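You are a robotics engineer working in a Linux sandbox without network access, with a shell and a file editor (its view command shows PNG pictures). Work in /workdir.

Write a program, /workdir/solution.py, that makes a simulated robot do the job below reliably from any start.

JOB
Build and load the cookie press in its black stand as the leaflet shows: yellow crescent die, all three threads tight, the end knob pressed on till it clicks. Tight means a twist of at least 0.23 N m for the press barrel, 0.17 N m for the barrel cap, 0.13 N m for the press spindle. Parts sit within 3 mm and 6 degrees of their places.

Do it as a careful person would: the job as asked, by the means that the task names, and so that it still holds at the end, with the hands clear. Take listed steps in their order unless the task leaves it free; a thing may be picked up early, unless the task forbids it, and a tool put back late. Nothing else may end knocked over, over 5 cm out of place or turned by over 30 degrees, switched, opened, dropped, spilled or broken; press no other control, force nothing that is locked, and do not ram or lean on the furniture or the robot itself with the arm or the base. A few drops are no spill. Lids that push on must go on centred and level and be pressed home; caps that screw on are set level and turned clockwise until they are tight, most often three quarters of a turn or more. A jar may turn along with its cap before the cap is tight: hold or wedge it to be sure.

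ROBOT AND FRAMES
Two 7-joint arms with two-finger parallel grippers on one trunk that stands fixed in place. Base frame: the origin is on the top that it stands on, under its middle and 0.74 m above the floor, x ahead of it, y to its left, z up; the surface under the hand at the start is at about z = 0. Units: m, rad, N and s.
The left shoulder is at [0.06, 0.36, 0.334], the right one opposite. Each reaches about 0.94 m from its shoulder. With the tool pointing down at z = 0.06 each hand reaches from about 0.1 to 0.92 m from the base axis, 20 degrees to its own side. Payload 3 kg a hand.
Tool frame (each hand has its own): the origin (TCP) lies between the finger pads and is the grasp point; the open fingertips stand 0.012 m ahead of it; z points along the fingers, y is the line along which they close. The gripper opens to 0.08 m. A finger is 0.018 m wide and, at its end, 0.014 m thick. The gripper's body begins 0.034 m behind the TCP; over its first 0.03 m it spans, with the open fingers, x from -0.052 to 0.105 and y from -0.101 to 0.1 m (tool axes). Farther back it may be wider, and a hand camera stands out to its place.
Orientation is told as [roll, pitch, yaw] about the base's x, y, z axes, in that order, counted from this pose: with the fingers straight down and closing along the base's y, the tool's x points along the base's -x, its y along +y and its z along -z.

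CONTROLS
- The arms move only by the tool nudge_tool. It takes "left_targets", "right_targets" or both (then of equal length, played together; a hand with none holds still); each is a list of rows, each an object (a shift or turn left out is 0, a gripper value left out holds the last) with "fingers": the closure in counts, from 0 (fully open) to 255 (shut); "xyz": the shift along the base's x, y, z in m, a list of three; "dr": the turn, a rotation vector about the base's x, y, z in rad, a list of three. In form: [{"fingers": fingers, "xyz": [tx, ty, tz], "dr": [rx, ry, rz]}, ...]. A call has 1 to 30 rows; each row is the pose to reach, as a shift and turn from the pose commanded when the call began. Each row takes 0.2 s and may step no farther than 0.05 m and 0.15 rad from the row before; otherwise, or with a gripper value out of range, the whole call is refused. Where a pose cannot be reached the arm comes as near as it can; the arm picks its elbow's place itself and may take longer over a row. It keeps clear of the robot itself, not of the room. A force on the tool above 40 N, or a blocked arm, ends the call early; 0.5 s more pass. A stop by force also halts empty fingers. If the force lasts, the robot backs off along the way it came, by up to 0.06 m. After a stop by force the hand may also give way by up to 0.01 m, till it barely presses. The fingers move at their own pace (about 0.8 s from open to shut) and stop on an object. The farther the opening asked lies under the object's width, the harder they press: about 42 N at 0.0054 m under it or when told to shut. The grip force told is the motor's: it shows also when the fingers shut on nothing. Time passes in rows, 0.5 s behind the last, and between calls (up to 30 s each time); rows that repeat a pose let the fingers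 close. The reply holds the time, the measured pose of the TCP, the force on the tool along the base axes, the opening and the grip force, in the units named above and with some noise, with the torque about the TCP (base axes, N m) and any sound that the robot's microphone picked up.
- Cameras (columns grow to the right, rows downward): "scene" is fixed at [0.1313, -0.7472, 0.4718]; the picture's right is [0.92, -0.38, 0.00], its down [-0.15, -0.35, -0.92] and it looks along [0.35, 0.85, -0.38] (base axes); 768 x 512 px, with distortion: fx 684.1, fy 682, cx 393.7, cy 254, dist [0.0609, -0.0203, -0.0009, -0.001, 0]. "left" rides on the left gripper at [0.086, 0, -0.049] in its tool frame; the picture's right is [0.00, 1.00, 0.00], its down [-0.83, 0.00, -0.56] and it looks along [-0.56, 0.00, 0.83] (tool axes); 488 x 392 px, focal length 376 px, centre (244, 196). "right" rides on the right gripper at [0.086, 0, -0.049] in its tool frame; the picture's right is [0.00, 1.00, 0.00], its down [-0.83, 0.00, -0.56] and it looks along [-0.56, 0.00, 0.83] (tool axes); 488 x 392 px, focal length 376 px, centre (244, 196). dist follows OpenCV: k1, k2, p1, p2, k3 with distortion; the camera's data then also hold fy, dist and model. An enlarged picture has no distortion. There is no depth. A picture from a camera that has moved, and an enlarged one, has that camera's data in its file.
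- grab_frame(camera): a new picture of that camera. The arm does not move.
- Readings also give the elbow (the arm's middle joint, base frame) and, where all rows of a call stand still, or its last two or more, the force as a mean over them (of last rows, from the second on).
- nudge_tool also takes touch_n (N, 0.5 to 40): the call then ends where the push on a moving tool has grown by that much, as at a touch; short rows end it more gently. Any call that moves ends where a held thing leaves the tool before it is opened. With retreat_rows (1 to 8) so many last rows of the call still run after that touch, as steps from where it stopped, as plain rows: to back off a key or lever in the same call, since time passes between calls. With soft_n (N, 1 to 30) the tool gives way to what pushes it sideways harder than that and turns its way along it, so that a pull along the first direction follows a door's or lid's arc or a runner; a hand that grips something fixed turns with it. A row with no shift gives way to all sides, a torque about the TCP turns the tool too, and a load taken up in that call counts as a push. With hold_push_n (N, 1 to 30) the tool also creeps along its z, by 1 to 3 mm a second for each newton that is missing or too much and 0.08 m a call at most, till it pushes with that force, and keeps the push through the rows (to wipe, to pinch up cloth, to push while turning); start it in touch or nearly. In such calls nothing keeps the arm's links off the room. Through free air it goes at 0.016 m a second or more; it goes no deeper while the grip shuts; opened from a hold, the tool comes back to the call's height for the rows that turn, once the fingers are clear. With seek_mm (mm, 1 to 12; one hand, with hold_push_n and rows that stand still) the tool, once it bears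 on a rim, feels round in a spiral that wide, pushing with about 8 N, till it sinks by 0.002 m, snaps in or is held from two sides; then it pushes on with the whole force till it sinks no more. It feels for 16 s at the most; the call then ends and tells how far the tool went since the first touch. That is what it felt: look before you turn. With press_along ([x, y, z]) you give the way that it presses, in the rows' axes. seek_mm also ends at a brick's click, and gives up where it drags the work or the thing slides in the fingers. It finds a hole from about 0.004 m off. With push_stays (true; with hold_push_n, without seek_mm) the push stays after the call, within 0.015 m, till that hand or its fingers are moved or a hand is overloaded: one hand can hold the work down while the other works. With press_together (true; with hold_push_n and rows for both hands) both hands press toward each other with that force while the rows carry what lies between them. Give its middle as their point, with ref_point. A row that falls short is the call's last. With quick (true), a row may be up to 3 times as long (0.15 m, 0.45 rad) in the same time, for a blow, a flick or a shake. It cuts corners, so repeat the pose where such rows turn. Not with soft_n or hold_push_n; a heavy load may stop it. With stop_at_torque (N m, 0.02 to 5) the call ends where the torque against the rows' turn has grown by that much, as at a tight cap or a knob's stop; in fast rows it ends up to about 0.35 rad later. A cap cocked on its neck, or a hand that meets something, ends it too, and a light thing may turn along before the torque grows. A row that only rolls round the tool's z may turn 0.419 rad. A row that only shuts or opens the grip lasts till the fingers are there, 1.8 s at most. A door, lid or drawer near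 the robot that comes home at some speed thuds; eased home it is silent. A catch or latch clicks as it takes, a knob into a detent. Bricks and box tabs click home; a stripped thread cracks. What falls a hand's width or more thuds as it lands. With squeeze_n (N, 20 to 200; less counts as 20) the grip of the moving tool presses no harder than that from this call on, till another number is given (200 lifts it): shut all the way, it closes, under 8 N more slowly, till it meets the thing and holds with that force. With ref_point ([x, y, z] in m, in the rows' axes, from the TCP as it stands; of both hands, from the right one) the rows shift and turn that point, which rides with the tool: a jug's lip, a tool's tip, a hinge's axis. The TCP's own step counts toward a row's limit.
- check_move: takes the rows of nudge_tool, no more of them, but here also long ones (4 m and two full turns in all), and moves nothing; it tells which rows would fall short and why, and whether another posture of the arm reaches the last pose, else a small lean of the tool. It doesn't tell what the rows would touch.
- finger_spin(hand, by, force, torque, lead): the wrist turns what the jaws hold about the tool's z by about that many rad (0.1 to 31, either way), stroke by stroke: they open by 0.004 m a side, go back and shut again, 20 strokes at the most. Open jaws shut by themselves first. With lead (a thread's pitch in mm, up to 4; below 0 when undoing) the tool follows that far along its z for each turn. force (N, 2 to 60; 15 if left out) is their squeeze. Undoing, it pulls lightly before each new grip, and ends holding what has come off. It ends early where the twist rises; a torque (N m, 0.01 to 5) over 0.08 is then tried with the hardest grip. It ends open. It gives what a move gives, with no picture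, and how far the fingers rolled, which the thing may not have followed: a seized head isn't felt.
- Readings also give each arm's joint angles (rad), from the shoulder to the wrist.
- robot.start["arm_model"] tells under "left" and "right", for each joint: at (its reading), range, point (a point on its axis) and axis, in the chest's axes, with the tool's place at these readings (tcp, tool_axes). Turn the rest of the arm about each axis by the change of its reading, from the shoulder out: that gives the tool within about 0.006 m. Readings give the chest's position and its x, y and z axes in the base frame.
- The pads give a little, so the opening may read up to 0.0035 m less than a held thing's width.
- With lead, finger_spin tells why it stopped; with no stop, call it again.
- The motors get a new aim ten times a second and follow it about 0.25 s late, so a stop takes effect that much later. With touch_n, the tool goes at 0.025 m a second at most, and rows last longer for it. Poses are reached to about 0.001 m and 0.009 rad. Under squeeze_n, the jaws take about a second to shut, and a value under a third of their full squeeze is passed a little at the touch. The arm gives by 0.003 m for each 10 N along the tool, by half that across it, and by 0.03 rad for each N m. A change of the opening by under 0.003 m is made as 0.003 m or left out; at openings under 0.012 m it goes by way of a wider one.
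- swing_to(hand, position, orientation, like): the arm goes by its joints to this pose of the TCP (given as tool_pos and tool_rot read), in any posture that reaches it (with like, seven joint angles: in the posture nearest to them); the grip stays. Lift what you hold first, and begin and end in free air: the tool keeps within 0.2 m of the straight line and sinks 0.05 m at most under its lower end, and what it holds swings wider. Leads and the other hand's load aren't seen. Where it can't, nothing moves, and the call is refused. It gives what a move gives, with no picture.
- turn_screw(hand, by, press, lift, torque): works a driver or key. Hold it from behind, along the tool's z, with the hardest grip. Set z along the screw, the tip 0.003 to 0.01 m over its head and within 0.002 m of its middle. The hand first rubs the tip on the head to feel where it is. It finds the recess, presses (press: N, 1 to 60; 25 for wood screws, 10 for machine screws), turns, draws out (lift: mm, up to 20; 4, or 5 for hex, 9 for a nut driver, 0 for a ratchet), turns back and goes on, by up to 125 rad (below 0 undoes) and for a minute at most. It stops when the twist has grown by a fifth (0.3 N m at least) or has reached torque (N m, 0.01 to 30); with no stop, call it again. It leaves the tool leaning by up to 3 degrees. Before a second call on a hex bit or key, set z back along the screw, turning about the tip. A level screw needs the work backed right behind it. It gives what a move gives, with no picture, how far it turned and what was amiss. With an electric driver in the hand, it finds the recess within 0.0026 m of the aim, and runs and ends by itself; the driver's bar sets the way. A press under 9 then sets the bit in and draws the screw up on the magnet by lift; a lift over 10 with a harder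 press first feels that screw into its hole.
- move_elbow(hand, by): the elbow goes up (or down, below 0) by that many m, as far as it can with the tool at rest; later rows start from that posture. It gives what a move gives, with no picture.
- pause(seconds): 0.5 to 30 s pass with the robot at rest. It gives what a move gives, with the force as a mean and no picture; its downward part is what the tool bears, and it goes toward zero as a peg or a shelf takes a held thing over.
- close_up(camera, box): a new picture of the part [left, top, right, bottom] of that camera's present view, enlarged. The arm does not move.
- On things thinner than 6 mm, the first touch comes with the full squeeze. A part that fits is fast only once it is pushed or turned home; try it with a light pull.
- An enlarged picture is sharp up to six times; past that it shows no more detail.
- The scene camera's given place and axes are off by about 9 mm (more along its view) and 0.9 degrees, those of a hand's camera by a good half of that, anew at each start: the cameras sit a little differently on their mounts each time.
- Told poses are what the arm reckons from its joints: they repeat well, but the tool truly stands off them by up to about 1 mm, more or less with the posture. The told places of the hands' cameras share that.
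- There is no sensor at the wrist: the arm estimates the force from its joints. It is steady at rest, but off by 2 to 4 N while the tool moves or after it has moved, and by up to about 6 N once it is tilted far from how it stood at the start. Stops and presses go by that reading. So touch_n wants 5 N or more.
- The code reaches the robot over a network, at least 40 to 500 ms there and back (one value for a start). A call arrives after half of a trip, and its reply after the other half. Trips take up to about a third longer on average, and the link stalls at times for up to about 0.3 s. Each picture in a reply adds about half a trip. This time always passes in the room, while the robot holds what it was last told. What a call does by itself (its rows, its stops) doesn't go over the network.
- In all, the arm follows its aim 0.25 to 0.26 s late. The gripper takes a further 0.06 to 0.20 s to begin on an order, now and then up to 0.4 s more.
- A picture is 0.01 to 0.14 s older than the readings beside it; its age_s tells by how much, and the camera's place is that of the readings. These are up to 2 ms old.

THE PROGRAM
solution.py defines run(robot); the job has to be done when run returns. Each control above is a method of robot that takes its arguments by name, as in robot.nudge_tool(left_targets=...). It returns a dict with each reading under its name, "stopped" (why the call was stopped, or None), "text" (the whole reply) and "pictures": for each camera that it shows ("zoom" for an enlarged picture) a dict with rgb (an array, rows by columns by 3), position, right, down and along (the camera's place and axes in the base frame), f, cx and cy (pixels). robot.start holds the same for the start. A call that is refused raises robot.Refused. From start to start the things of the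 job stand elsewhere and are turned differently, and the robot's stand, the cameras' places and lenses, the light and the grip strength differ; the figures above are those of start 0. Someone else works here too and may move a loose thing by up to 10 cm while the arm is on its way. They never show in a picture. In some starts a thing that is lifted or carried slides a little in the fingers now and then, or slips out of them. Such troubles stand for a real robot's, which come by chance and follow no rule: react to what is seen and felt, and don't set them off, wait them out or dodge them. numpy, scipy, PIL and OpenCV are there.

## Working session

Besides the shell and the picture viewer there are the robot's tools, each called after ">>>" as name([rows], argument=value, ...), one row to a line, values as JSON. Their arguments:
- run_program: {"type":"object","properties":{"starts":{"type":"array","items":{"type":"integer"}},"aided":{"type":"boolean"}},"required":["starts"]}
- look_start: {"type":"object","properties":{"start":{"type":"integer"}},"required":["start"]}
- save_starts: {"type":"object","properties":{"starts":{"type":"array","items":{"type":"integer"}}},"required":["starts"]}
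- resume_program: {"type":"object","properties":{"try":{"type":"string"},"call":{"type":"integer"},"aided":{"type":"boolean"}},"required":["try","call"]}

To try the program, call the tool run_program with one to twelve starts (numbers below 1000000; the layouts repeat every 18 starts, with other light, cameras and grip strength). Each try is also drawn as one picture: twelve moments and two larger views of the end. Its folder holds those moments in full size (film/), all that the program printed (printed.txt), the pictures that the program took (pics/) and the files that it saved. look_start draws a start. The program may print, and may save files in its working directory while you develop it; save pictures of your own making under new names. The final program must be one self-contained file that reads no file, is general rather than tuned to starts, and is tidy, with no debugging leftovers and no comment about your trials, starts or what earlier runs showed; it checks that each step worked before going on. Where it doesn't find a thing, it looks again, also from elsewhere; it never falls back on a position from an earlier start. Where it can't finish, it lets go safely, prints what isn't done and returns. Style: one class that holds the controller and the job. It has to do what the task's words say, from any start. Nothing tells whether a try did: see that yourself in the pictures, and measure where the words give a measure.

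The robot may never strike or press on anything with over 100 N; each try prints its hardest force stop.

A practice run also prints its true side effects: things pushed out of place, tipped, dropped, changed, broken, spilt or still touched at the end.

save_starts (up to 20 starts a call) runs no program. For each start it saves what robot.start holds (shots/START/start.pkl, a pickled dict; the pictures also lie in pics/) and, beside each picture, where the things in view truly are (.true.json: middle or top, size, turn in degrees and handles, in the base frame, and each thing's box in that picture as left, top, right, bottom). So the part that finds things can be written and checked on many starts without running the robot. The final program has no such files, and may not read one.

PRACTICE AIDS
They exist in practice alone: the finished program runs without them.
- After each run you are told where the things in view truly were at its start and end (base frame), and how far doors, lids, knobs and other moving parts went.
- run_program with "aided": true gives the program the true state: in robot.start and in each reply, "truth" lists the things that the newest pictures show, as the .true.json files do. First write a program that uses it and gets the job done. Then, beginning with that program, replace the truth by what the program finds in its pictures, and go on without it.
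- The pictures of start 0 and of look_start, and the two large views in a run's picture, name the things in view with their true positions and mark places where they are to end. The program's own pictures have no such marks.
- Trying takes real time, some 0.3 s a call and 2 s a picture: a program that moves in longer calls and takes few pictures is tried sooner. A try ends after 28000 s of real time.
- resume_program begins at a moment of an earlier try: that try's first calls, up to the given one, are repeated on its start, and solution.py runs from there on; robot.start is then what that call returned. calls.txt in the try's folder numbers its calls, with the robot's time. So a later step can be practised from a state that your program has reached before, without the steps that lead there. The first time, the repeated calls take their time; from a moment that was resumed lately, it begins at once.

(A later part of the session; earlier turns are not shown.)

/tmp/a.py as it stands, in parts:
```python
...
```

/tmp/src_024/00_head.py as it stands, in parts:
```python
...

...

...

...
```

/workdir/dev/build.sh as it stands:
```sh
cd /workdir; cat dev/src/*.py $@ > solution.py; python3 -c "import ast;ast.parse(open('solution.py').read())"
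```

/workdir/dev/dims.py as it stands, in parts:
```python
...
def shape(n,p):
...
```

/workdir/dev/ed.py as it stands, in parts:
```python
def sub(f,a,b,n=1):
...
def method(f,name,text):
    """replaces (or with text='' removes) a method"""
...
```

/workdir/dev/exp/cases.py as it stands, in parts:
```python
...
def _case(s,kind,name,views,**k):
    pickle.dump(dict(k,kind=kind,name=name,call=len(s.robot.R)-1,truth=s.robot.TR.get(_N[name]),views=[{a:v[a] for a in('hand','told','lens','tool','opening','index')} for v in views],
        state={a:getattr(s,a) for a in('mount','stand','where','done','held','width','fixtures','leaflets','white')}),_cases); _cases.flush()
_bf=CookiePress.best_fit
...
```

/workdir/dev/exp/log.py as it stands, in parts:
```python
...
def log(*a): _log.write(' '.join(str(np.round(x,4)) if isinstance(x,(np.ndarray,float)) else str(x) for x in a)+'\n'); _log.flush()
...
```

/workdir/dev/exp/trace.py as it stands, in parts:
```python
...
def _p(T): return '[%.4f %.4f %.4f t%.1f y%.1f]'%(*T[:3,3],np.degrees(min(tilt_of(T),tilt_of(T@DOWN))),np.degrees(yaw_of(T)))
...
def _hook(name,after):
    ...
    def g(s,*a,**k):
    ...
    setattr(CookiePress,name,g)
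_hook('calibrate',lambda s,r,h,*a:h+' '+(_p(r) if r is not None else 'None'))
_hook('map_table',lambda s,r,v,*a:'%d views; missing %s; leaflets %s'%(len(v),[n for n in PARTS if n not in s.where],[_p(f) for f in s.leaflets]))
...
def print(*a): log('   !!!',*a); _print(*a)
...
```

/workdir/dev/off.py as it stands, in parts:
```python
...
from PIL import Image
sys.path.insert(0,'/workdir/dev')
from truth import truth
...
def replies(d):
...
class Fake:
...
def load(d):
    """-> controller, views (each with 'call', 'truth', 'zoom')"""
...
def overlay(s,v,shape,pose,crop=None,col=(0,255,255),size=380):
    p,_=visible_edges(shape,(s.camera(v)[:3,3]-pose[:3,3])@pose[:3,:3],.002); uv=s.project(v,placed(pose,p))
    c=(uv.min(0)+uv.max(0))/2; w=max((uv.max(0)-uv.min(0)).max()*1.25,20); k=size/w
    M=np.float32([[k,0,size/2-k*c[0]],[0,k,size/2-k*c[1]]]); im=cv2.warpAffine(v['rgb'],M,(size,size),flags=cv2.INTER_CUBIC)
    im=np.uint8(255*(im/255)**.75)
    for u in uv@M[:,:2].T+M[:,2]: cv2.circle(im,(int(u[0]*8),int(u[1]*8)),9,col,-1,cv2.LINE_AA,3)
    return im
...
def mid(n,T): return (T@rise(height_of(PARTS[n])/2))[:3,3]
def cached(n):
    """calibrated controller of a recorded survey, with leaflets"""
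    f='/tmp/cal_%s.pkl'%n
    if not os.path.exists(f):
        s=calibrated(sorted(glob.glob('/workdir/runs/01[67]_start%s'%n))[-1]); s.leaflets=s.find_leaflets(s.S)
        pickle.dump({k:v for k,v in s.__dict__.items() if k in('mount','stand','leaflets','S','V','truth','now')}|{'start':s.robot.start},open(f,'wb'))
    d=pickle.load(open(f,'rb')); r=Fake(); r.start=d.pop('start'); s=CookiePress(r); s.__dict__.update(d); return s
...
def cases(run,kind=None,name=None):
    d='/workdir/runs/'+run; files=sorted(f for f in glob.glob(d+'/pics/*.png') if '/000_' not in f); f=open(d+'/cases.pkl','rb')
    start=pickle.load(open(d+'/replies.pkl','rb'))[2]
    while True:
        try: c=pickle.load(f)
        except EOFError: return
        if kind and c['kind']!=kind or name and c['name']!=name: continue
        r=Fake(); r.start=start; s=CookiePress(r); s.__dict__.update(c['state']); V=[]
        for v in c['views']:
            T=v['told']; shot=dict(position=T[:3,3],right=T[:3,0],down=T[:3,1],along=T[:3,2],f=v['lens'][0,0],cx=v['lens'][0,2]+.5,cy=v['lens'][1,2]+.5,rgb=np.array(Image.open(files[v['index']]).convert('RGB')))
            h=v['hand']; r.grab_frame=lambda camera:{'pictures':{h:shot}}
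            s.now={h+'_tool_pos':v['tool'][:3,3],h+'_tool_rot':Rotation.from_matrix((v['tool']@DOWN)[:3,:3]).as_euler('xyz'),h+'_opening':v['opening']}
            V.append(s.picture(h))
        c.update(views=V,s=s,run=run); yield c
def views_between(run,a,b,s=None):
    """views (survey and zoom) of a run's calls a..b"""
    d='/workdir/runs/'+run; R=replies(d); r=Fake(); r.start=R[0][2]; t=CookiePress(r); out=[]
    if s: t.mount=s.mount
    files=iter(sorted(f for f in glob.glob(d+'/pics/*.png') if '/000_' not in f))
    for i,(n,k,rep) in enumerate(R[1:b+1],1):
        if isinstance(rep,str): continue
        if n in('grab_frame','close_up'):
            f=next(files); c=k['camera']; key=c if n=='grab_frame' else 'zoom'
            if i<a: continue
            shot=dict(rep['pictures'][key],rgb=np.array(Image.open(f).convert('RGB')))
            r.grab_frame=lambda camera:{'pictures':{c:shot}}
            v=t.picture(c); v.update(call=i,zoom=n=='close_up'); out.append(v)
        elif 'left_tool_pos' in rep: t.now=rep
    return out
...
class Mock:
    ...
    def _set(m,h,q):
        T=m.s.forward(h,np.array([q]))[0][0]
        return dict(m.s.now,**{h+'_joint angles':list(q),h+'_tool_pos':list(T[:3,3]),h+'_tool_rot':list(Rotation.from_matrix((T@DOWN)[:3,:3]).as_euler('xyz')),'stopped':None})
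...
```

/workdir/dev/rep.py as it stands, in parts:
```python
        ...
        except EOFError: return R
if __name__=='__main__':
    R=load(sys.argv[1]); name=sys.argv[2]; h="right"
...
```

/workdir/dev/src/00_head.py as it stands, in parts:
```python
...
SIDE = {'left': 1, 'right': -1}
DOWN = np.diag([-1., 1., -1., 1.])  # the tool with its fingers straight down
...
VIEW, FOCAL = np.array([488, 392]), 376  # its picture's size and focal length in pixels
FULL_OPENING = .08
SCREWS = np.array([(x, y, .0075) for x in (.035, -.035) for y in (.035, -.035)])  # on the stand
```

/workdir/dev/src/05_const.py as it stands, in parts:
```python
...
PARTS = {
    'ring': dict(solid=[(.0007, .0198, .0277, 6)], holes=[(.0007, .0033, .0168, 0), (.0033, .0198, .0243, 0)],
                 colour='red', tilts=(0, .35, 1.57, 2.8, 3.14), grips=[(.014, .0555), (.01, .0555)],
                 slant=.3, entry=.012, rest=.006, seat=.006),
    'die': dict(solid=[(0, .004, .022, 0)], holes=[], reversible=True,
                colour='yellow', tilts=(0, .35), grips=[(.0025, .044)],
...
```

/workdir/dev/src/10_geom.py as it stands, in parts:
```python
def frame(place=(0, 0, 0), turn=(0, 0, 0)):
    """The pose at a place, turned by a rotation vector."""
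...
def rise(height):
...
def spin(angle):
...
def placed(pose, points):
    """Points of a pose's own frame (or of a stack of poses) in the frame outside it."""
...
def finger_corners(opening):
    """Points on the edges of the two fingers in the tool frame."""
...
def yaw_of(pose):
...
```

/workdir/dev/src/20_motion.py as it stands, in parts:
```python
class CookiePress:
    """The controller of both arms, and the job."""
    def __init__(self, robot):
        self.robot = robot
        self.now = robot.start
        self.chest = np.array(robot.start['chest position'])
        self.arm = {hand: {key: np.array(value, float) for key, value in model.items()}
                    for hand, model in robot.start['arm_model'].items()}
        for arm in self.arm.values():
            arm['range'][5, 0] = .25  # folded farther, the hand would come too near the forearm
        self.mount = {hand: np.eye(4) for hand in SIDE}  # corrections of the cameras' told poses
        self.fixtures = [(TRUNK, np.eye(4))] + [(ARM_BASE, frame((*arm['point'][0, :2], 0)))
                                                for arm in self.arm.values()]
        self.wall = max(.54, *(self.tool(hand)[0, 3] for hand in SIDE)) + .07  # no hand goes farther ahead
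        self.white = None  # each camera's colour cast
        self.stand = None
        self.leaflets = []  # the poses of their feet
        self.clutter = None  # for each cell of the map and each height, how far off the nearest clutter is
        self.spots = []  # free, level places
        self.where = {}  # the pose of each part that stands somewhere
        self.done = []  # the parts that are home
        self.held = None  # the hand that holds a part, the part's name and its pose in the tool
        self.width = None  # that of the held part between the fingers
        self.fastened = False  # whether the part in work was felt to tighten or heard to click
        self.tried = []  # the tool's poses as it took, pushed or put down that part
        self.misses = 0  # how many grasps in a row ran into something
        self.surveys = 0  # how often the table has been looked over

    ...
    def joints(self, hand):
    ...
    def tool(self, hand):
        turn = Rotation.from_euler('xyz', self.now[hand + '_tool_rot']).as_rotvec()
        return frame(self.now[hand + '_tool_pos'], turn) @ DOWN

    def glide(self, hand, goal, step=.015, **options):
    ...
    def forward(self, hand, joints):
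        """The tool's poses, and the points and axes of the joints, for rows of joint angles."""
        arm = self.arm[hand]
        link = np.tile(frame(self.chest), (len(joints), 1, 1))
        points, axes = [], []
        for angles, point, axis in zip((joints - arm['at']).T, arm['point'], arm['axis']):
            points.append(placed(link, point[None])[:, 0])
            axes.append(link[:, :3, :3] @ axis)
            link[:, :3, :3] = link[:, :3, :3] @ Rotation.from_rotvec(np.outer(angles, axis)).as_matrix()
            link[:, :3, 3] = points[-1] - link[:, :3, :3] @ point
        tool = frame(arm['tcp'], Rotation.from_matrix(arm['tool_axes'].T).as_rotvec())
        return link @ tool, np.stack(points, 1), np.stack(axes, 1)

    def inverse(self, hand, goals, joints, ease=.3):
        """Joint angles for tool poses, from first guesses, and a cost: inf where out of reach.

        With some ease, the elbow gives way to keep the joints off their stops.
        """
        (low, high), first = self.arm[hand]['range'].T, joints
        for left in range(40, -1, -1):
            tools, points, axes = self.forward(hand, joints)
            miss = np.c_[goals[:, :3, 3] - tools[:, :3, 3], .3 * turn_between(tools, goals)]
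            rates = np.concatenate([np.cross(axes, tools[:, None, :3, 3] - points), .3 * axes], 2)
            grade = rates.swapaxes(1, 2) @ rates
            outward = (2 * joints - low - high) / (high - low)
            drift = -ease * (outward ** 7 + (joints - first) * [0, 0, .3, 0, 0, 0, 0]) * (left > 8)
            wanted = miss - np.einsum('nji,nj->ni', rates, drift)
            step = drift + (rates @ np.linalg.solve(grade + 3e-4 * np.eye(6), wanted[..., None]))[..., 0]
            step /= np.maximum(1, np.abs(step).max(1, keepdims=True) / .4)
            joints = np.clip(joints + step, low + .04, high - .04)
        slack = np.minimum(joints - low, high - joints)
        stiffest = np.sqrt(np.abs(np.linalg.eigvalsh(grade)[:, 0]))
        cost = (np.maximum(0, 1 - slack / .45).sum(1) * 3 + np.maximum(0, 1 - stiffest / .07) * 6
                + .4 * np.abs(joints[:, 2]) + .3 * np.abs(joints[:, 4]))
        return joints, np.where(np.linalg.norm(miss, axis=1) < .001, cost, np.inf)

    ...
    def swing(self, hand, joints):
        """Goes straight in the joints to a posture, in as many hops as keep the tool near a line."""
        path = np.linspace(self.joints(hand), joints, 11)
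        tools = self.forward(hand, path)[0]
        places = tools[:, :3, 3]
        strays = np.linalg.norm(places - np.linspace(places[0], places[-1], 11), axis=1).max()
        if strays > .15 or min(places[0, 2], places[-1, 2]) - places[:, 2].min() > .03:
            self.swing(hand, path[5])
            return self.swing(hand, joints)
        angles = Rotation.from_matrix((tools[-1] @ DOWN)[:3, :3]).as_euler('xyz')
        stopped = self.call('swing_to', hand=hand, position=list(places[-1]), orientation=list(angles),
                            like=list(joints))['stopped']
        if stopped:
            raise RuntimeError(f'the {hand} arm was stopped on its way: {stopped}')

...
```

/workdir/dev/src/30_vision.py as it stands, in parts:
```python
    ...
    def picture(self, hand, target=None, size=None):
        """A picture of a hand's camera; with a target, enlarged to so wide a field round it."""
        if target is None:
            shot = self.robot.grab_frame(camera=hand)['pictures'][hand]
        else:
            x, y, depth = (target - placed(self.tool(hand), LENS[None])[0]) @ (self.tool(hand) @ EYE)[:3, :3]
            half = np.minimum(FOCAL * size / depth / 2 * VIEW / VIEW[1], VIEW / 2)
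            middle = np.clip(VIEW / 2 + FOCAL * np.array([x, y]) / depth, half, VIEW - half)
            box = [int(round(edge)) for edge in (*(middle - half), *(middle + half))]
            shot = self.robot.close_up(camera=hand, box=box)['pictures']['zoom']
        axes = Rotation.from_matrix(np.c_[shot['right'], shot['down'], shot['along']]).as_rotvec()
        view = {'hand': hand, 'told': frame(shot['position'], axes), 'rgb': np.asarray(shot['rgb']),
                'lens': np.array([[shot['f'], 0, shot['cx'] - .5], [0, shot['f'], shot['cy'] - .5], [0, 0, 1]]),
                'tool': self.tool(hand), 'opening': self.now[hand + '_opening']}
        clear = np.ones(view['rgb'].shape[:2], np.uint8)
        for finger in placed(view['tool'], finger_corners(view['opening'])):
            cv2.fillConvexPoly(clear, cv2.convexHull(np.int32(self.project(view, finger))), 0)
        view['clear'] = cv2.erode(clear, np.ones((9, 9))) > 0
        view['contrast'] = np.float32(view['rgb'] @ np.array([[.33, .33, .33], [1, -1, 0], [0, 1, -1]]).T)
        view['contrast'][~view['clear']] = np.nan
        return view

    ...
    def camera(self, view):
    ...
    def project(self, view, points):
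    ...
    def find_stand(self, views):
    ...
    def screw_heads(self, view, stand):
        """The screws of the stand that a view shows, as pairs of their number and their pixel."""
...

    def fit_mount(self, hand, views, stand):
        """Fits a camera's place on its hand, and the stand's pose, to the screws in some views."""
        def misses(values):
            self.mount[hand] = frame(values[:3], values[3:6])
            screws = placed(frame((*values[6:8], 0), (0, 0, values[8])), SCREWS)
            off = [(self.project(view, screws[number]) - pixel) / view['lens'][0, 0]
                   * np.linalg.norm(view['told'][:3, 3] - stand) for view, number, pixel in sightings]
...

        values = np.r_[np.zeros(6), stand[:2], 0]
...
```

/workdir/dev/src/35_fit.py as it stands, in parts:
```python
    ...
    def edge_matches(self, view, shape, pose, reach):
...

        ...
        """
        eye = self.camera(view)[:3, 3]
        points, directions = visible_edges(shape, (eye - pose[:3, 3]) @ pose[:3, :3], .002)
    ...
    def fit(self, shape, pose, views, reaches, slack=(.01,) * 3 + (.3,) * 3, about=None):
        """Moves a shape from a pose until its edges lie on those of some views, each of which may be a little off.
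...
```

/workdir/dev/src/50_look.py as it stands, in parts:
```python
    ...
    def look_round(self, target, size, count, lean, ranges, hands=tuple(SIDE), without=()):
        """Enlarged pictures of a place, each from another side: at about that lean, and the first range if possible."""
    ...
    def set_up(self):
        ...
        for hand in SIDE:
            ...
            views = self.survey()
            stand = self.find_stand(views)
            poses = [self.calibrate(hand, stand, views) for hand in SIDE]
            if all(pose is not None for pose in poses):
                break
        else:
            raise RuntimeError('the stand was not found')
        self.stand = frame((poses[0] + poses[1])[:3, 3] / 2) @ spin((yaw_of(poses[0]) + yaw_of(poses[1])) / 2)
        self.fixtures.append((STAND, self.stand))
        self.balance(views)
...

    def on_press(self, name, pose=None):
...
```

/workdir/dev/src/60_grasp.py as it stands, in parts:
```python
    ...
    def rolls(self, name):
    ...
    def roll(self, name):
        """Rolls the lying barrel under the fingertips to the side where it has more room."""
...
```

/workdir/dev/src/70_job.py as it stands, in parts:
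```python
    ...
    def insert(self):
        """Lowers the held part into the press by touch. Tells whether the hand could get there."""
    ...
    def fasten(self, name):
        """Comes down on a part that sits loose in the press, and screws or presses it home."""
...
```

```bash
cd /workdir && cat > /tmp/e.py <<'E'
import sys; sys.path.insert(0,'/workdir/dev')
from ed import *
sub('20_motion.py',"""        self.mount = {hand: np.eye(4) for hand in SIDE}  # corrections of the cameras' told poses
""","""        self.offsets = {hand: np.zeros(7) for hand in SIDE}  # how far the joints truly stand off their readings
        self.mount = {hand: np.eye(4) for hand in SIDE}  # corrections of the cameras' told poses on the hands
""")
sub('20_motion.py',"""        return frame(self.now[hand + '_tool_pos'], turn) @ DOWN
""","""        return self.correction(hand, self.joints(hand)[None])[0] @ frame(self.now[hand + '_tool_pos'], turn) @ DOWN
""")
sub('20_motion.py',"zip((joints - arm['at']).T,","zip((joints + self.offsets[hand] - arm['at']).T,")
sub('20_motion.py',"""    def inverse(self""",'''    def reckoned(self, hand, joints):
        """The tool's poses as the arm itself reckons them from rows of joint angles."""
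        return self.forward(hand, joints - self.offsets[hand])[0]

    def correction(self, hand, joints):
        """What takes the poses that an arm tells to the true ones."""
        return self.forward(hand, joints)[0] @ np.linalg.inv(self.reckoned(hand, joints))

    def inverse(self''')
sub('20_motion.py',"        tools = self.forward(hand, path)[0]\n        places","        tools = self.reckoned(hand, path)\n        places")
sub('30_vision.py',"""                'tool': self.tool(hand), 'opening': self.now[hand + '_opening']}
        clear = np.ones(view['rgb'].shape[:2], np.uint8)
        for finger in placed(view['tool'], finger_corners(view['opening'])):""","""                'joints': self.joints(hand)}
        self.aim(hand, [view])
        clear = np.ones(view['rgb'].shape[:2], np.uint8)
        for finger in placed(self.tool(hand), finger_corners(self.now[hand + '_opening'])):""")
method('30_vision.py','camera','''
    def aim(self, hand, views):
        """Notes the true pose of a hand's camera in those of some views that it took."""
        own = [view for view in views if view['hand'] == hand]
        for view, correction in zip(own, self.correction(hand, np.reshape([view['joints'] for view in own], (-1, 7)))):
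            view['camera'] = correction @ view['told'] @ self.mount[hand]
''')
for f in('30_vision.py','35_fit.py','40_map.py'): sub(f,"self.camera(view)","view['camera']",0)
method('30_vision.py','fit_mount','''
    def fit_arms(self, views, stand):
        """Fits the stand's pose, the cameras' places on the hands and the joints' offsets to the screws in some views.

        Returns the stand's pose, or None if too few of the screws fit for either hand.
        """
        def misses(values):
            for hand, own in zip(SIDE, values[3:].reshape(2, -1).copy()):
                self.mount[hand], self.offsets[hand] = frame(own[:3], own[3:6]), own[6:]
                self.aim(hand, views)
            screws = placed(frame((*values[:2], 0), (0, 0, values[2])), SCREWS)
            off = [(self.project(view, screws[number]) - pixel) / view['lens'][0, 0]
                   * np.linalg.norm(view['told'][:3, 3] - stand) for view, number, pixel in sightings]
            return np.r_[np.ravel(off), weights * values[3:]] * 1000

        values, weights = np.r_[stand[:2], np.zeros(27)], np.tile(np.repeat(CALIB, (3, 3, 7)), 2)
        for _ in range(3):  # the better the cameras are known, the more screws are found
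            sightings = [(view, *head) for view in views for head in self.screw_heads(view, np.r_[values[:2], 0])]
            values = least_squares(misses, values, loss='soft_l1', f_scale=.2, x_scale=.001, ftol=1e-4).x
        good = [view['hand'] for (view, _, _), off in zip(sightings, misses(values).reshape(-1, 2)) if np.hypot(*off) < .7]
        return frame((*values[:2], 0), (0, 0, values[2])) if min(map(good.count, SIDE)) >= 16 else None
''')
method('50_look.py','calibrate','''
    def calibrate(self, views):
        """Finds the stand in a survey, and looks at it from all round to learn how the joints and cameras sit."""
        stand = self.find_stand(views)
        for hand, (count, ranges) in itertools.product(SIDE, ((3, (.39, .34)), (4, (.26, .3)))):
            views = views + self.look_round(stand, .14, count, .3, ranges, [hand])
        self.stand = self.fit_arms(views, stand)
''')
sub('50_look.py',"""            stand = self.find_stand(views)
            poses = [self.calibrate(hand, stand, views) for hand in SIDE]
            if all(pose is not None for pose in poses):
                break
""","""            self.calibrate(views)
            if self.stand is not None:
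                break
""")
sub('50_look.py',"""        self.stand = frame((poses[0] + poses[1])[:3, 3] / 2) @ spin((yaw_of(poses[0]) + yaw_of(poses[1])) / 2)
""","")
sub('05_const.py',"FULL_OPENING = .08\n","FULL_OPENING = .08\nCALIB = [.02, .005, .05]\n")
# dev tools
sub('dev/off.py',"s.camera(v)","v['camera']",0)
sub('dev/off.py',"""s.now={h+'_tool_pos':v['tool'][:3,3],h+'_tool_rot':Rotation.from_matrix((v['tool']@DOWN)[:3,:3]).as_euler('xyz'),h+'_opening':v['opening']}
            V.append(s.picture(h))""","""s.now=nows[v['index']]
            V.append(dict(s.picture(h),tool=s.tool(h),opening=s.now[h+'_opening'],now=s.now))""")
sub('dev/off.py',"""    start=pickle.load(open(d+'/replies.pkl','rb'))[2]
    while True:""","""    R=replies(d); start=now=R[0][2]; nows=[]
    for n,k,r in R:
        if isinstance(r,str): continue
        if n in('grab_frame','close_up'): nows.append(now)
        elif 'left_tool_pos' in r: now=r
    while True:""")
sub('dev/off.py',"    if s: t.mount=s.mount\n","    if s: t.mount,t.offsets=s.mount,s.offsets\n")
sub('dev/off.py',"T=m.s.forward(h,np.array([q]))[0][0]","T=m.s.reckoned(h,np.array([q]))[0]")
sub('dev/exp/cases.py',"('hand','told','lens','tool','opening','index')","('hand','told','lens','index')")
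sub('dev/exp/cases.py',"('mount',","('mount','offsets',")
sub('dev/exp/trace.py',"_hook('calibrate',lambda s,r,h,*a:h+' '+(_p(r) if r is not None else 'None'))","_hook('calibrate',lambda s,r,*a:(_p(s.stand) if s.stand is not None else 'None')+str([(s.offsets[h]*1e3).round(1).tolist() for h in SIDE]))")
E
python3 /tmp/e.py && cat > /tmp/c.py <<'E'
import sys; sys.path.insert(0,'/workdir/dev')
from off import *
from multiprocessing import Pool
VAR={'none':100,'.025':.025,'.05':.05,'.1':.1,'.2':.2}
def work(run):
    R=replies('/workdir/runs/'+run); last=[i for i,x in enumerate(R) if x[0] in('grab_frame','close_up')][25]; V=views_between(run,0,last)
    r=Fake(); r.start=R[0][2]; s=CookiePress(r); st=s.find_stand(V[:12]); cal={}
    for key,w in VAR.items():
        CALIB[2]=w; t=time.time(); P=s.fit_arms(V,st); cal[key]=(dict(s.mount),dict(s.offsets),P,time.time()-t)
    res={k:dict(study=[],grip=[],stand=v[2],time=v[3],offsets=v[1]) for k,v in cal.items()}
    if run=='029_start29': return run,res
    for c in cases(run):
        s=c['s']; n=c['name']; t=c['truth']
        if not t or c['kind']=='last': continue
        if c['kind']=='study':
            p=s.where[n]
            if np.linalg.norm(mid(n,p)-t['centre'])>.004 or len(c['views'])<2: continue
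        for key,(m,o,P,_) in cal.items():
            s.mount,s.offsets=m,o
            if c['kind']=='study':
                for h in SIDE: s.aim(h,c['views'])
                q,f=s.fit(PARTS[n],p,c['views'],(.004,.003,.002,.0012,.0008)); res[key]['study'].append((n,mid(n,q)-t['centre'],f.mean(),s.on_press(n)))
            else:
                T=s.tool(c['views'][0]['hand']); res[key]['grip'].append((n,(t['centre']-T[:3,3])@T[:3,:3]))
    return run,res
if __name__=='__main__':
    runs=[os.path.basename(os.path.dirname(f)) for f in sorted(glob.glob('/workdir/runs/02[89]*/cases.pkl'))]
    with Pool(2) as p: R=dict(p.map(work,runs,1))
    pickle.dump(R,open('/tmp/cal.pkl','wb'))
E
export OMP_NUM_THREADS=1 OPENBLAS_NUM_THREADS=1; time python3 /tmp/c.py && cat > /tmp/c2.py <<'E'
import pickle,numpy as np
np.set_printoptions(precision=2,suppress=True,linewidth=170)
R=pickle.load(open('/tmp/cal.pkl','rb'))
for key in next(iter(R.values())):
    st=[x for r in R.values() for x in r[key]['study']]; g=np.array([x[1][1] for r in R.values() for x in r[key]['grip']])*1e3
    P=np.array([np.r_[r[key]['stand'][:2,3]-np.round(r[key]['stand'][:2,3],2),r[key]['stand'][1,0]] for r in R.values() if r[key]['stand'] is not None])*1e3
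    out=[key,'stand',len(P),np.sqrt((P**2).mean(0))]
    for on in(False,True):
        e=np.array([x[1] for x in st if x[3]==on and x[0] not in('barrel','dough')])*1e3; e=np.clip(e,-2,2); out+=['study',len(e),np.sqrt((e**2).mean(0))]
    print(*out,'share %.3f'%np.mean([x[2] for x in st]),'grip y %.2f'%np.sqrt((np.clip(g,-2,2)**2).mean()),'time %.1f'%np.mean([r[key]['time'] for r in R.values()]))
for key in R['029_start29']: r=R['029_start29'][key]; print(key,r['stand'] is not None and r['stand'][:2,3]*1e3,r['offsets']['left']*1e3,r['offsets']['right']*1e3)
E
python3 /tmp/c2.py
```

```text
Traceback (most recent call last):
  File "/tmp/e.py", line 75, in <module>
    sub('05_const.py',"FULL_OPENING = .08\n","FULL_OPENING = .08\nCALIB = [.02, .005, .05]\n")
    ~~~^^^^^^^^^^^^^^^^^^^^^^^^^^^^^^^^^^^^^^^^^^^^^^^^^^^^^^^^^^^^^^^^^^^^^^^^^^^^^^^^^^^^^^^
  File "/workdir/dev/ed.py", line 2, in sub
    p='/workdir/dev/src/'+f if '/' not in f else f; s=open(p).read(); assert s.count(a)>=1,(f,a); assert n==0 or s.count(a)==n,(f,a,s.count(a)); open(p,'w').write(s.replace(a,b))
                                                                             ^^^^^^^^^^^^^
AssertionError: ('05_const.py', 'FULL_OPENING = .08\n')

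real	0m0.406s
user	0m0.362s
sys	0m0.019s
Traceback (most recent call last):
  File "/tmp/c2.py", line 3, in <module>
    R=pickle.load(open('/tmp/cal.pkl','rb'))
                  ~~~~^^^^^^^^^^^^^^^^^^^^^
FileNotFoundError: [Errno 2] No such file or directory: '/tmp/cal.pkl'
```

```bash
cd /workdir && python3 - <<'E'
src=open('/tmp/e.py').read(); i=src.index("sub('05_const.py',\"FULL_OPENING")
exec("import sys; sys.path.insert(0,'/workdir/dev')\nfrom ed import *\n"+src[i:].replace("05_const.py","00_head.py"))
E
cat > /tmp/c.py <<'E'
import sys; sys.path.insert(0,'/workdir/dev')
from off import *
from multiprocessing import Pool
VAR={'none':100,'.025':.025,'.05':.05,'.1':.1,'.2':.2}
def work(run):
    R=replies('/workdir/runs/'+run); last=[i for i,x in enumerate(R) if x[0] in('grab_frame','close_up')][25]; V=views_between(run,0,last)
    r=Fake(); r.start=R[0][2]; s=CookiePress(r); st=s.find_stand(V[:12]); cal={}
    for key,w in VAR.items():
        CALIB[2]=w; t=time.time(); P=s.fit_arms(V,st); cal[key]=(dict(s.mount),dict(s.offsets),P,time.time()-t)
    res={k:dict(study=[],grip=[],stand=v[2],time=v[3],offsets=v[1]) for k,v in cal.items()}
    if run=='029_start29': return run,res
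    for c in cases(run):
        s=c['s']; n=c['name']; t=c['truth']
        if not t or c['kind']=='last': continue
        if c['kind']=='study':
            p=s.where[n]
            if np.linalg.norm(mid(n,p)-t['centre'])>.004 or len(c['views'])<2: continue
        for key,(m,o,P,_) in cal.items():
            s.mount,s.offsets=m,o
            if c['kind']=='study':
                for h in SIDE: s.aim(h,c['views'])
                q,f=s.fit(PARTS[n],p,c['views'],(.004,.003,.002,.0012,.0008)); res[key]['study'].append((n,mid(n,q)-t['centre'],f.mean(),s.on_press(n)))
            else:
                T=s.tool(c['views'][0]['hand']); res[key]['grip'].append((n,(t['centre']-T[:3,3])@T[:3,:3]))
    return run,res
if __name__=='__main__':
    runs=[os.path.basename(os.path.dirname(f)) for f in sorted(glob.glob('/workdir/runs/02[89]*/cases.pkl'))]
    with Pool(2) as p: R=dict(p.map(work,runs,1))
    pickle.dump(R,open('/tmp/cal.pkl','wb'))
E
export OMP_NUM_THREADS=1 OPENBLAS_NUM_THREADS=1; time python3 /tmp/c.py 2>&1 | tail -5 && python3 /tmp/c2.py
```

```text
none stand 14 [0.42 0.44 0.76] study 117 [0.54 0.45 0.57] study 102 [0.53 0.56 0.72] share 0.620 grip y 0.47 time 1.7
.025 stand 16 [0.61 0.51 1.04] study 117 [0.8  0.47 0.67] study 102 [0.68 0.67 0.76] share 0.623 grip y 0.60 time 1.8
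.05 stand 16 [0.58 0.48 1.  ] study 117 [0.75 0.45 0.66] study 102 [0.65 0.64 0.76] share 0.624 grip y 0.58 time 1.8
.1 stand 16 [0.48 0.41 0.87] study 117 [0.65 0.4  0.65] study 102 [0.57 0.57 0.75] share 0.625 grip y 0.53 time 1.8
.2 stand 16 [0.37 0.36 0.86] study 117 [0.53 0.38 0.63] study 102 [0.49 0.51 0.73] share 0.625 grip y 0.47 time 1.9
none False [0. 0. 0. 0. 0. 0. 0.] [-0. -0. -0. -0. -0. -0.  0.]
.025 [279.13  29.85] [ 2.41 -0.01  0.95  0.19 -0.28 -0.33 -0.19] [ 8.79 -5.02 -5.91  8.23 -7.12 -9.41  0.16]
.05 [279.17  29.86] [ 2.34  0.    0.93  0.16 -0.28 -0.32 -0.04] [ 8.6  -4.84 -5.87  8.13 -7.05 -9.43  0.05]
.1 [279.25  29.87] [ 2.15  0.02  0.92  0.1  -0.28 -0.35 -0.01] [ 8.16 -4.32 -5.84  7.86 -6.89 -9.48  0.02]
.2 [279.38  29.92] [ 1.82  0.04  0.89  0.04 -0.26 -0.37 -0.  ] [ 7.44 -3.45 -5.76  7.4  -6.58 -9.55  0.01]
real	1m58.329s
user	3m40.284s
sys	0m2.000s
```

```bash
cd /workdir && sed -i "s/^VAR=.*/VAR={'none':100,'.2':.2,'.3':.3,'.45':.45,'.7':.7}/" /tmp/c.py && sed -i "s/np.sqrt((e\*\*2).mean(0))\]/np.sqrt((e**2).mean(0)),'mean',e.mean(0)]/" /tmp/c2.py && export OMP_NUM_THREADS=1 OPENBLAS_NUM_THREADS=1; python3 /tmp/c.py 2>&1 | tail -5 && python3 /tmp/c2.py
```

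```text
none stand 14 [0.42 0.44 0.76] study 117 [0.54 0.45 0.57] mean [ 0.12 -0.07 -0.28] study 102 [0.53 0.56 0.72] mean [ 0.1  -0.04 -0.5 ] share 0.620 grip y 0.47 time 1.7
.2 stand 16 [0.37 0.36 0.85] study 117 [0.53 0.38 0.64] mean [-0.33 -0.03 -0.37] study 102 [0.49 0.51 0.73] mean [-0.24  0.01 -0.55] share 0.625 grip y 0.47 time 1.9
.3 stand 16 [0.32 0.35 0.91] study 117 [0.47 0.39 0.62] mean [-0.23 -0.06 -0.36] study 102 [0.45 0.5  0.72] mean [-0.16 -0.03 -0.55] share 0.626 grip y 0.44 time 1.8
.45 stand 16 [0.28 0.34 0.89] study 117 [0.43 0.38 0.61] mean [-0.12 -0.07 -0.35] study 102 [0.46 0.49 0.71] mean [-0.09 -0.04 -0.55] share 0.626 grip y 0.41 time 1.8
.7 stand 16 [0.26 0.36 0.93] study 117 [0.4  0.38 0.59] mean [-0.03 -0.06 -0.34] study 102 [0.42 0.49 0.71] mean [-0.02 -0.03 -0.55] share 0.627 grip y 0.40 time 1.8
none False [0. 0. 0. 0. 0. 0. 0.] [-0. -0. -0. -0. -0. -0.  0.]
.2 [279.38  29.91] [ 1.83  0.03  0.9   0.04 -0.26 -0.38 -0.  ] [ 7.42 -3.44 -5.76  7.41 -6.58 -9.55  0.01]
.3 [279.51  29.96] [ 1.54  0.02  0.84  0.   -0.27 -0.39  0.  ] [ 6.71 -2.56 -5.67  6.92 -6.27 -9.61  0.01]
.45 [279.73  30.08] [ 0.95  0.01  0.8  -0.03 -0.25 -0.39  0.  ] [ 5.35 -0.78 -5.47  5.94 -5.68 -9.72  0.  ]
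.7 [280.    30.21] [ 0.33 -0.01  0.59 -0.09 -0.22 -0.4   0.  ] [ 4.33 -0.07 -5.17  5.31 -5.35 -9.79  0.  ]
```

```bash
cd /workdir && python3 - <<'E'
import sys; sys.path.insert(0,'/workdir/dev')
from ed import *
sub('00_head.py',"CALIB = [.02, .005, .05]\n","")
sub('30_vision.py',"""        values, weights = np.r_[stand[:2], np.zeros(27)], np.tile(np.repeat(CALIB, (3, 3, 7)), 2)
""","""        weights = np.tile(np.repeat((.02, .005, .4), (3, 3, 7)), 2)  # they keep the corrections small
        values = np.r_[stand[:2], np.zeros(27)]
""")
E
bash dev/lg.sh 029_start52 "study barrel" 8 200; echo; bash dev/lg.sh 029_start25 "study dough" 22 200; echo; grep -B4 -A3 "!!!" runs/029_start30/log.txt | cut -c1-200
```

```text
 146  339 study barrel mid [0.3542 0.462  0.025 ] t92.1 y-105.2 true [0.354, 0.462, 0.025] t93 y72.0 share 0.38 (7s)
 148  354 approach right tool [0.3526 0.4575 0.0332 t30.1 y-15.2] grip [47.0 0.0 9.5 | -57.3 0.0 -90.0] direct False 
 157  368 pick open 0.0439 force 26.0 grip [46.4 0.0 9.8 | -57.3 -0.0 -90.1] 
 161  375 check_grip [46.2 0.0 9.7 | -57.3 0.0 -89.9] mid [0.1961 0.0679 0.0661] true [0.196, 0.068, 0.066] t91 y87.0 share 0.34 
 163  380 glide right goal [0.1966 0.0680 0.0299 t0.1 y-0.0] at [0.1967 0.0677 0.0353 t0.4 y0.2] touch F[0.8, -0.4, 1.7] 
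 165  384 put_down done 
 171  400 study barrel mid [0.1949 0.0675 0.0242] t92.9 y-94.1 true [0.195, 0.068, 0.025] t93 y79.0 share 0.38 (6s)
 172  420 approach right tool [0.1828 0.0694 0.0302 t16.5 y177.2] grip [-59.1 0.0 -3.4 | 56.4 -0.0 97.7] direct False 

 203  449 study dough mid [0.4426 0.201  0.0165] t89.4 y-97.1 true [0.443, 0.201, 0.017] t91 y82.0 share 0.67 
 205  459 approach right tool [0.4357 0.2019 0.0220 t39.4 y-7.1] grip [21.4 0.0 25.0 | -43.9 0.0 -90.0] direct False 
   !!! Trying again: the dough did not come up with the hand
 255  513 map_table 12 views; missing []; leaflets ['[0.5000 0.0540 0.0000 t0.0 y7.0]', '[0.5360 0.6700 0.0000 t0.0 y0.0]'] (9s)
 263  537 study dough mid [0.4588 0.2007 0.0248] t0.0 y-15.7 true [0.459, 0.2, 0.026] t180 y46.0 share 0.62 
 266  550 approach right tool [0.4588 0.2007 0.0433 t0.0 y164.3] grip [0.0 0.0 44.0 | 0.0 0.0 -0.0] direct True 
 285  570 pick open 0.0322 force 1.7 grip [-0.4 0.0 44.0 | -0.1 -0.0 -0.1] 
 292  577 check_grip [-0.5 0.0 43.9 | 0.1 -0.0 -0.1] mid [ 0.3293 -0.0198  0.145 ] true [0.329, -0.019, 0.146] t180 y32.0 share 0.78 
 295  583 glide right goal [0.3292 -0.0192 0.1215 t0.1 y149.8] at [0.3293 -0.0191 0.1211 t0.2 y149.8]  F[-0.4, 0.0, -0.2] 
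 304  596 study dough mid [ 0.3291 -0.0201  0.0381] t3.0 y-30.1 true [0.329, -0.019, 0.039] t180 y32.0 share 0.70 
 313  613 study piston mid [ 0.303  -0.085   0.0237] t17.0 y171.9 true [0.303, -0.085, 0.024] t17 y95.0 share 0.80 (3s)
 315  622 approach left tool [0.3047 -0.0825 0.0423 t17.3 y116.3] grip [-16.0 -0.0 34.7 | 28.6 -0.0 124.1] direct False 
 324  632 pick open 0.0142 force 28.3 grip [-16.1 0.0 34.9 | 28.5 -0.0 124.1] 
 328  636 check_grip [-16.1 0.0 34.9 | 28.5 0.0 124.1] mid [ 0.196  -0.0121  0.0587] true [0.196, -0.012, 0.06] t1 y126.0 share 0.75 
 330  639 glide left goal [0.1989 -0.0137 0.0313 t29.8 y150.0] at [0.1989 -0.0135 0.0379 t29.8 y150.1] touch F[-0.9, 1.1, -1.4] 
 332  643 put_down done 
 340  656 study piston mid [ 0.1958 -0.0116  0.0194] t0.0 y-157.3 true [0.196, -0.012, 0.02] t0 y126.0 share 0.74 
 342  662 approach left tool [0.1958 -0.0116 0.0389 t0.0 y-112.3] grip [0.0 0.0 39.0 | 0.0 0.0 -135.0] direct True 
 354  674 pick open 0.0139 force 28.0 grip [-0.1 0.0 39.0 | 0.3 -0.0 -134.8] 
 359  679 check_grip [-0.1 0.0 39.3 | 0.5 0.0 -134.8] mid [ 0.3291 -0.0196  0.139 ] true [0.329, -0.02, 0.14] t0 y163.0 share 0.73 
 361  683 glide left goal [0.3295 -0.0192 0.1216 t0.5 y-74.9] at [0.3295 -0.0188 0.1219 t0.8 y-74.7]  F[0.9, -0.5, 1.8] 
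 368  694 study piston mid [ 0.3297 -0.0204  0.0838] t0.1 y62.6 true [0.33, -0.02, 0.085] t0 y161.0 share 0.74 

  69  116 map_table 12 views; missing []; leaflets ['[0.4300 0.1360 0.0000 t0.0 y8.0]', '[0.4900 0.7220 0.0000 t0.0 y0.0]'] (12s)
  75  140 study ring mid [0.3156 0.1297 0.0178] t0.0 y177.9 true [0.316, 0.129, 0.018] t0 y178.0 share 0.68 (8s)
  77  152 approach right tool [0.3156 0.1297 0.0289 t0.0 y-152.1] grip [0.0 0.0 21.0 | 0.0 0.0 -150.0] direct True 
  85  161 glide right goal [0.3162 0.1297 0.0888 t0.4 y-152.1] at [0.3170 0.1291 0.0803 t0.4 y-152.0] ght hand): the held thing left the tool; the commanded pose is now the F[0.0, 1.1, 0.1] 
   !!! Trying again: the ring did not come up with the hand
 115  201 map_table 12 views; missing []; leaflets ['[0.4300 0.1360 0.0000 t0.0 y8.0]', '[0.4900 0.7220 0.0000 t0.0 y0.0]'] (13s)
 124  237 study ring mid [0.3161 0.129  0.0177] t0.0 y117.7 true [0.316, 0.129, 0.018] t0 y178.0 share 0.70 (6s)
 126  248 approach right tool [0.3172 0.1296 0.0287 t10.0 y27.7] grip [2.4 0.0 20.8 | -9.9 -0.0 90.0] direct True 
 135  259 pick open 0.0558 force 28.3 grip [2.5 0.0 20.5 | -9.9 -0.0 90.2] 
   !!! Trying again: the right arm was stopped on its way: stopped (right hand): the held thing left the tool; the commanded pose is now the measured one
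 163  295 map_table 12 views; missing []; leaflets ['[0.4300 0.1360 0.0000 t0.0 y8.0]', '[0.4900 0.7220 0.0000 t0.0 y0.0]'] (12s)
 173  332 study ring mid [0.305  0.0994 0.0172] t0.0 y-1.9 true [0.305, 0.099, 0.017] t2 y178.0 share 0.69 (6s)
 175  342 approach right tool [0.3061 0.1000 0.0282 t10.0 y28.1] grip [2.4 -0.0 20.8 | -9.9 0.0 -149.6] direct True 
```

```bash
cd /workdir && python3 dev/rep.py 029_start25 "dough log" 212-226 | cut -c1-210; python3 dev/rep.py 029_start30 "nose ring" 83-88 134-139 | cut -c1-210; for r in 52 20 22 23 25 30 33; do grep -c approach runs/029_start$r/log.txt; done | xargs
```

```text
212 nudge_tool right  {'touch_n': 7} 464.2 [0.4367, 0.2016, 0.0217] 0.0486 0.1 [2.5, -0.6, 0.3]  [([0.443, 0.201, 0.017], 91)]
213 nudge_tool right 146 {} 465.7 [0.4366, 0.2016, 0.0217] 0.0346 0.1 [2.5, -0.7, 0.4]  [([0.443, 0.201, 0.017], 91)]
214 nudge_tool right 152 {} 466.8 [0.4366, 0.2016, 0.0217] 0.032 1.5 [2.6, -0.6, 0.5] stopped in row 3 (right hand): the held thing left the tool; the comma [([0.443, 0.201, 0.017], 91)]
215 pause right  {} 467.8 [0.4366, 0.2016, 0.0217] 0.032 1.6 [2.6, -0.6, 0.4]  [([0.443, 0.201, 0.017], 91)]
216 pause right  {} 468.9 [0.4366, 0.2016, 0.0217] 0.032 1.7 [2.6, -0.6, 0.5]  [([0.443, 0.201, 0.017], 91)]
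217 pause right  {} 469.9 [0.4366, 0.2016, 0.0217] 0.032 1.7 [2.7, -0.7, 0.5]  [([0.443, 0.201, 0.017], 91)]
218 pause right  {} 471.0 [0.4366, 0.2016, 0.0217] 0.032 1.5 [2.6, -0.7, 0.6]  [([0.443, 0.201, 0.017], 91)]
219 pause right  {} 472.0 [0.4366, 0.2016, 0.0217] 0.032 1.3 [2.5, -0.7, 0.5]  [([0.443, 0.201, 0.017], 91)]
220 pause right  {} 473.1 [0.4366, 0.2016, 0.0217] 0.032 2.2 [2.6, -0.5, 0.5]  [([0.443, 0.201, 0.017], 91)]
221 nudge_tool right  {} 475.2 [0.4363, 0.2015, 0.0817] 0.0316 0.1 [4.4, -1.2, 0.1]  [([0.459, 0.2, 0.026], 180)]
222 pause right  {} 476.3 [0.4364, 0.2016, 0.0816] 0.0316 0.1 [4.3, -1.1, 0.2]  [([0.459, 0.2, 0.026], 180)]
223 pause right  {} 477.4 [0.4364, 0.2016, 0.0817] 0.0316 0.1 [4.3, -1.1, 0.2]  [([0.459, 0.2, 0.026], 180)]
224 pause right  {} 478.4 [0.4364, 0.2016, 0.0817] 0.0316 0.0 [4.3, -1.1, 0.2]  [([0.459, 0.2, 0.026], 180)]
225 pause right  {} 479.5 [0.4364, 0.2016, 0.0817] 0.0316 0.1 [4.2, -1.1, 0.2]  [([0.459, 0.2, 0.026], 180)]
226 pause right  {} 480.5 [0.4364, 0.2016, 0.0817] 0.0316 0.1 [4.3, -1.1, 0.2]  [([0.459, 0.2, 0.026], 180)]

83 nudge_tool right 255 {'squeeze_n': 30} 157.9 [0.3162, 0.1297, 0.0288] 0.0554 28.2 [-0.1, 0.7, 0.4]  [([0.316, 0.129, 0.018], 0)]
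84 pause right  {} 159.1 [0.3162, 0.1297, 0.0288] 0.0554 27.5 [-0.1, 0.6, 0.4]  [([0.316, 0.129, 0.018], 0)]
85 nudge_tool right  {} 161.2 [0.317, 0.1291, 0.0803] 0.0071 0.1 [0.0, 1.1, 0.1] stopped in row 7 (right hand): the held thing left the tool; the comma [([0.316, 0.129, 0.018], 0)]
86 nudge_tool right  {} 162.3 [0.3162, 0.1295, 0.089] 0.0 22.1 [-0.5, -0.3, -1.0]  [([0.316, 0.129, 0.018], 0)]
87 pause right  {} 163.5 [0.316, 0.1295, 0.0888] 0.0 21.6 [-0.5, -0.3, -0.9]  [([0.316, 0.129, 0.018], 0)]
88 pause right  {} 164.7 [0.316, 0.1295, 0.0888] 0.0 21.8 [-0.6, -0.2, -1.0]  [([0.316, 0.129, 0.018], 0)]

134 nudge_tool right  {} 257.7 [0.3171, 0.1299, 0.088] 0.0558 28.7 [0.9, 0.2, 0.5]  [([0.316, 0.129, 0.078], 0)]
135 pause right  {} 258.9 [0.3171, 0.1299, 0.0881] 0.0558 28.3 [0.8, 0.2, 0.5]  [([0.316, 0.129, 0.078], 0)]
136 swing_to right  {} 260.7 [0.2852, 0.0417, 0.0649] 0.0014 0.0 [0.8, -0.7, 0.4] stopped (right hand): the held thing left the tool; the commanded pose [([0.305, 0.099, 0.017], 2)]
137 pause right  {} 261.9 [0.285, 0.0419, 0.0648] 0.0 22.0 [0.3, -0.7, 0.1]  [([0.305, 0.099, 0.017], 2)]
138 swing_to right  {} 266.9 [0.4033, -0.4405, 0.5109] 0.0 21.9 [-0.2, 0.1, -0.5]  [([0.305, 0.099, 0.017], 2)]
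139 grab_frame right  {} None None None None None  [([0.305, 0.099, 0.017], 2)]

13 11 10 11 11 15 14
```

```bash
cd /workdir && cat > dev/exp/faults.py <<'E'

_once=set()
def _first(key):
    if key in _once: return False
    _once.add(key); log('   >>> injected',key); return True
_screw=CookiePress.screw
def _screw2(s,hand,name):
    if name!='spindle' and _first('noscrew '+name): s.held=None; return
    return _screw(s,hand,name)
CookiePress.screw=_screw2
_press=CookiePress.press
def _press2(s,hand,force,**k):
    if force==28 and _first('nopress'): return {'text':''}
    return _press(s,hand,force,**k)
CookiePress.press=_press2
_cg3=CookiePress.check_grip
def _cg4(s):
    _cg3(s); h,n,g=s.held; T=s.tool(h)
    if np.hypot(*((T@g)[:2,3]-s.stand[:2,3]))<.01 and n in('ring','handle','spindle') and _first('grip '+n):
        s.held=h,n,(np.linalg.inv(T)@rise(.005)@T@g if n=='spindle' else g@spin(.33))
CookiePress.check_grip=_cg4
_carry=CookiePress.carry
def _carry2(s,name,to_press):
    if s.rolls(name) and _first('roll'): return s.roll(name)
    return _carry(s,name,to_press)
CookiePress.carry=_carry2
_adv=CookiePress.advance
def _adv2(s,name):
    r=_adv(s,name)
    if r and name in('die','piston') and _first('tamp '+name): s.fasten(name); return False
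    return r
CookiePress.advance=_adv2
E
bash dev/build.sh dev/exp/log.py dev/exp/trace.py dev/exp/cases.py dev/exp/faults.py
```

```text
(no output)
```

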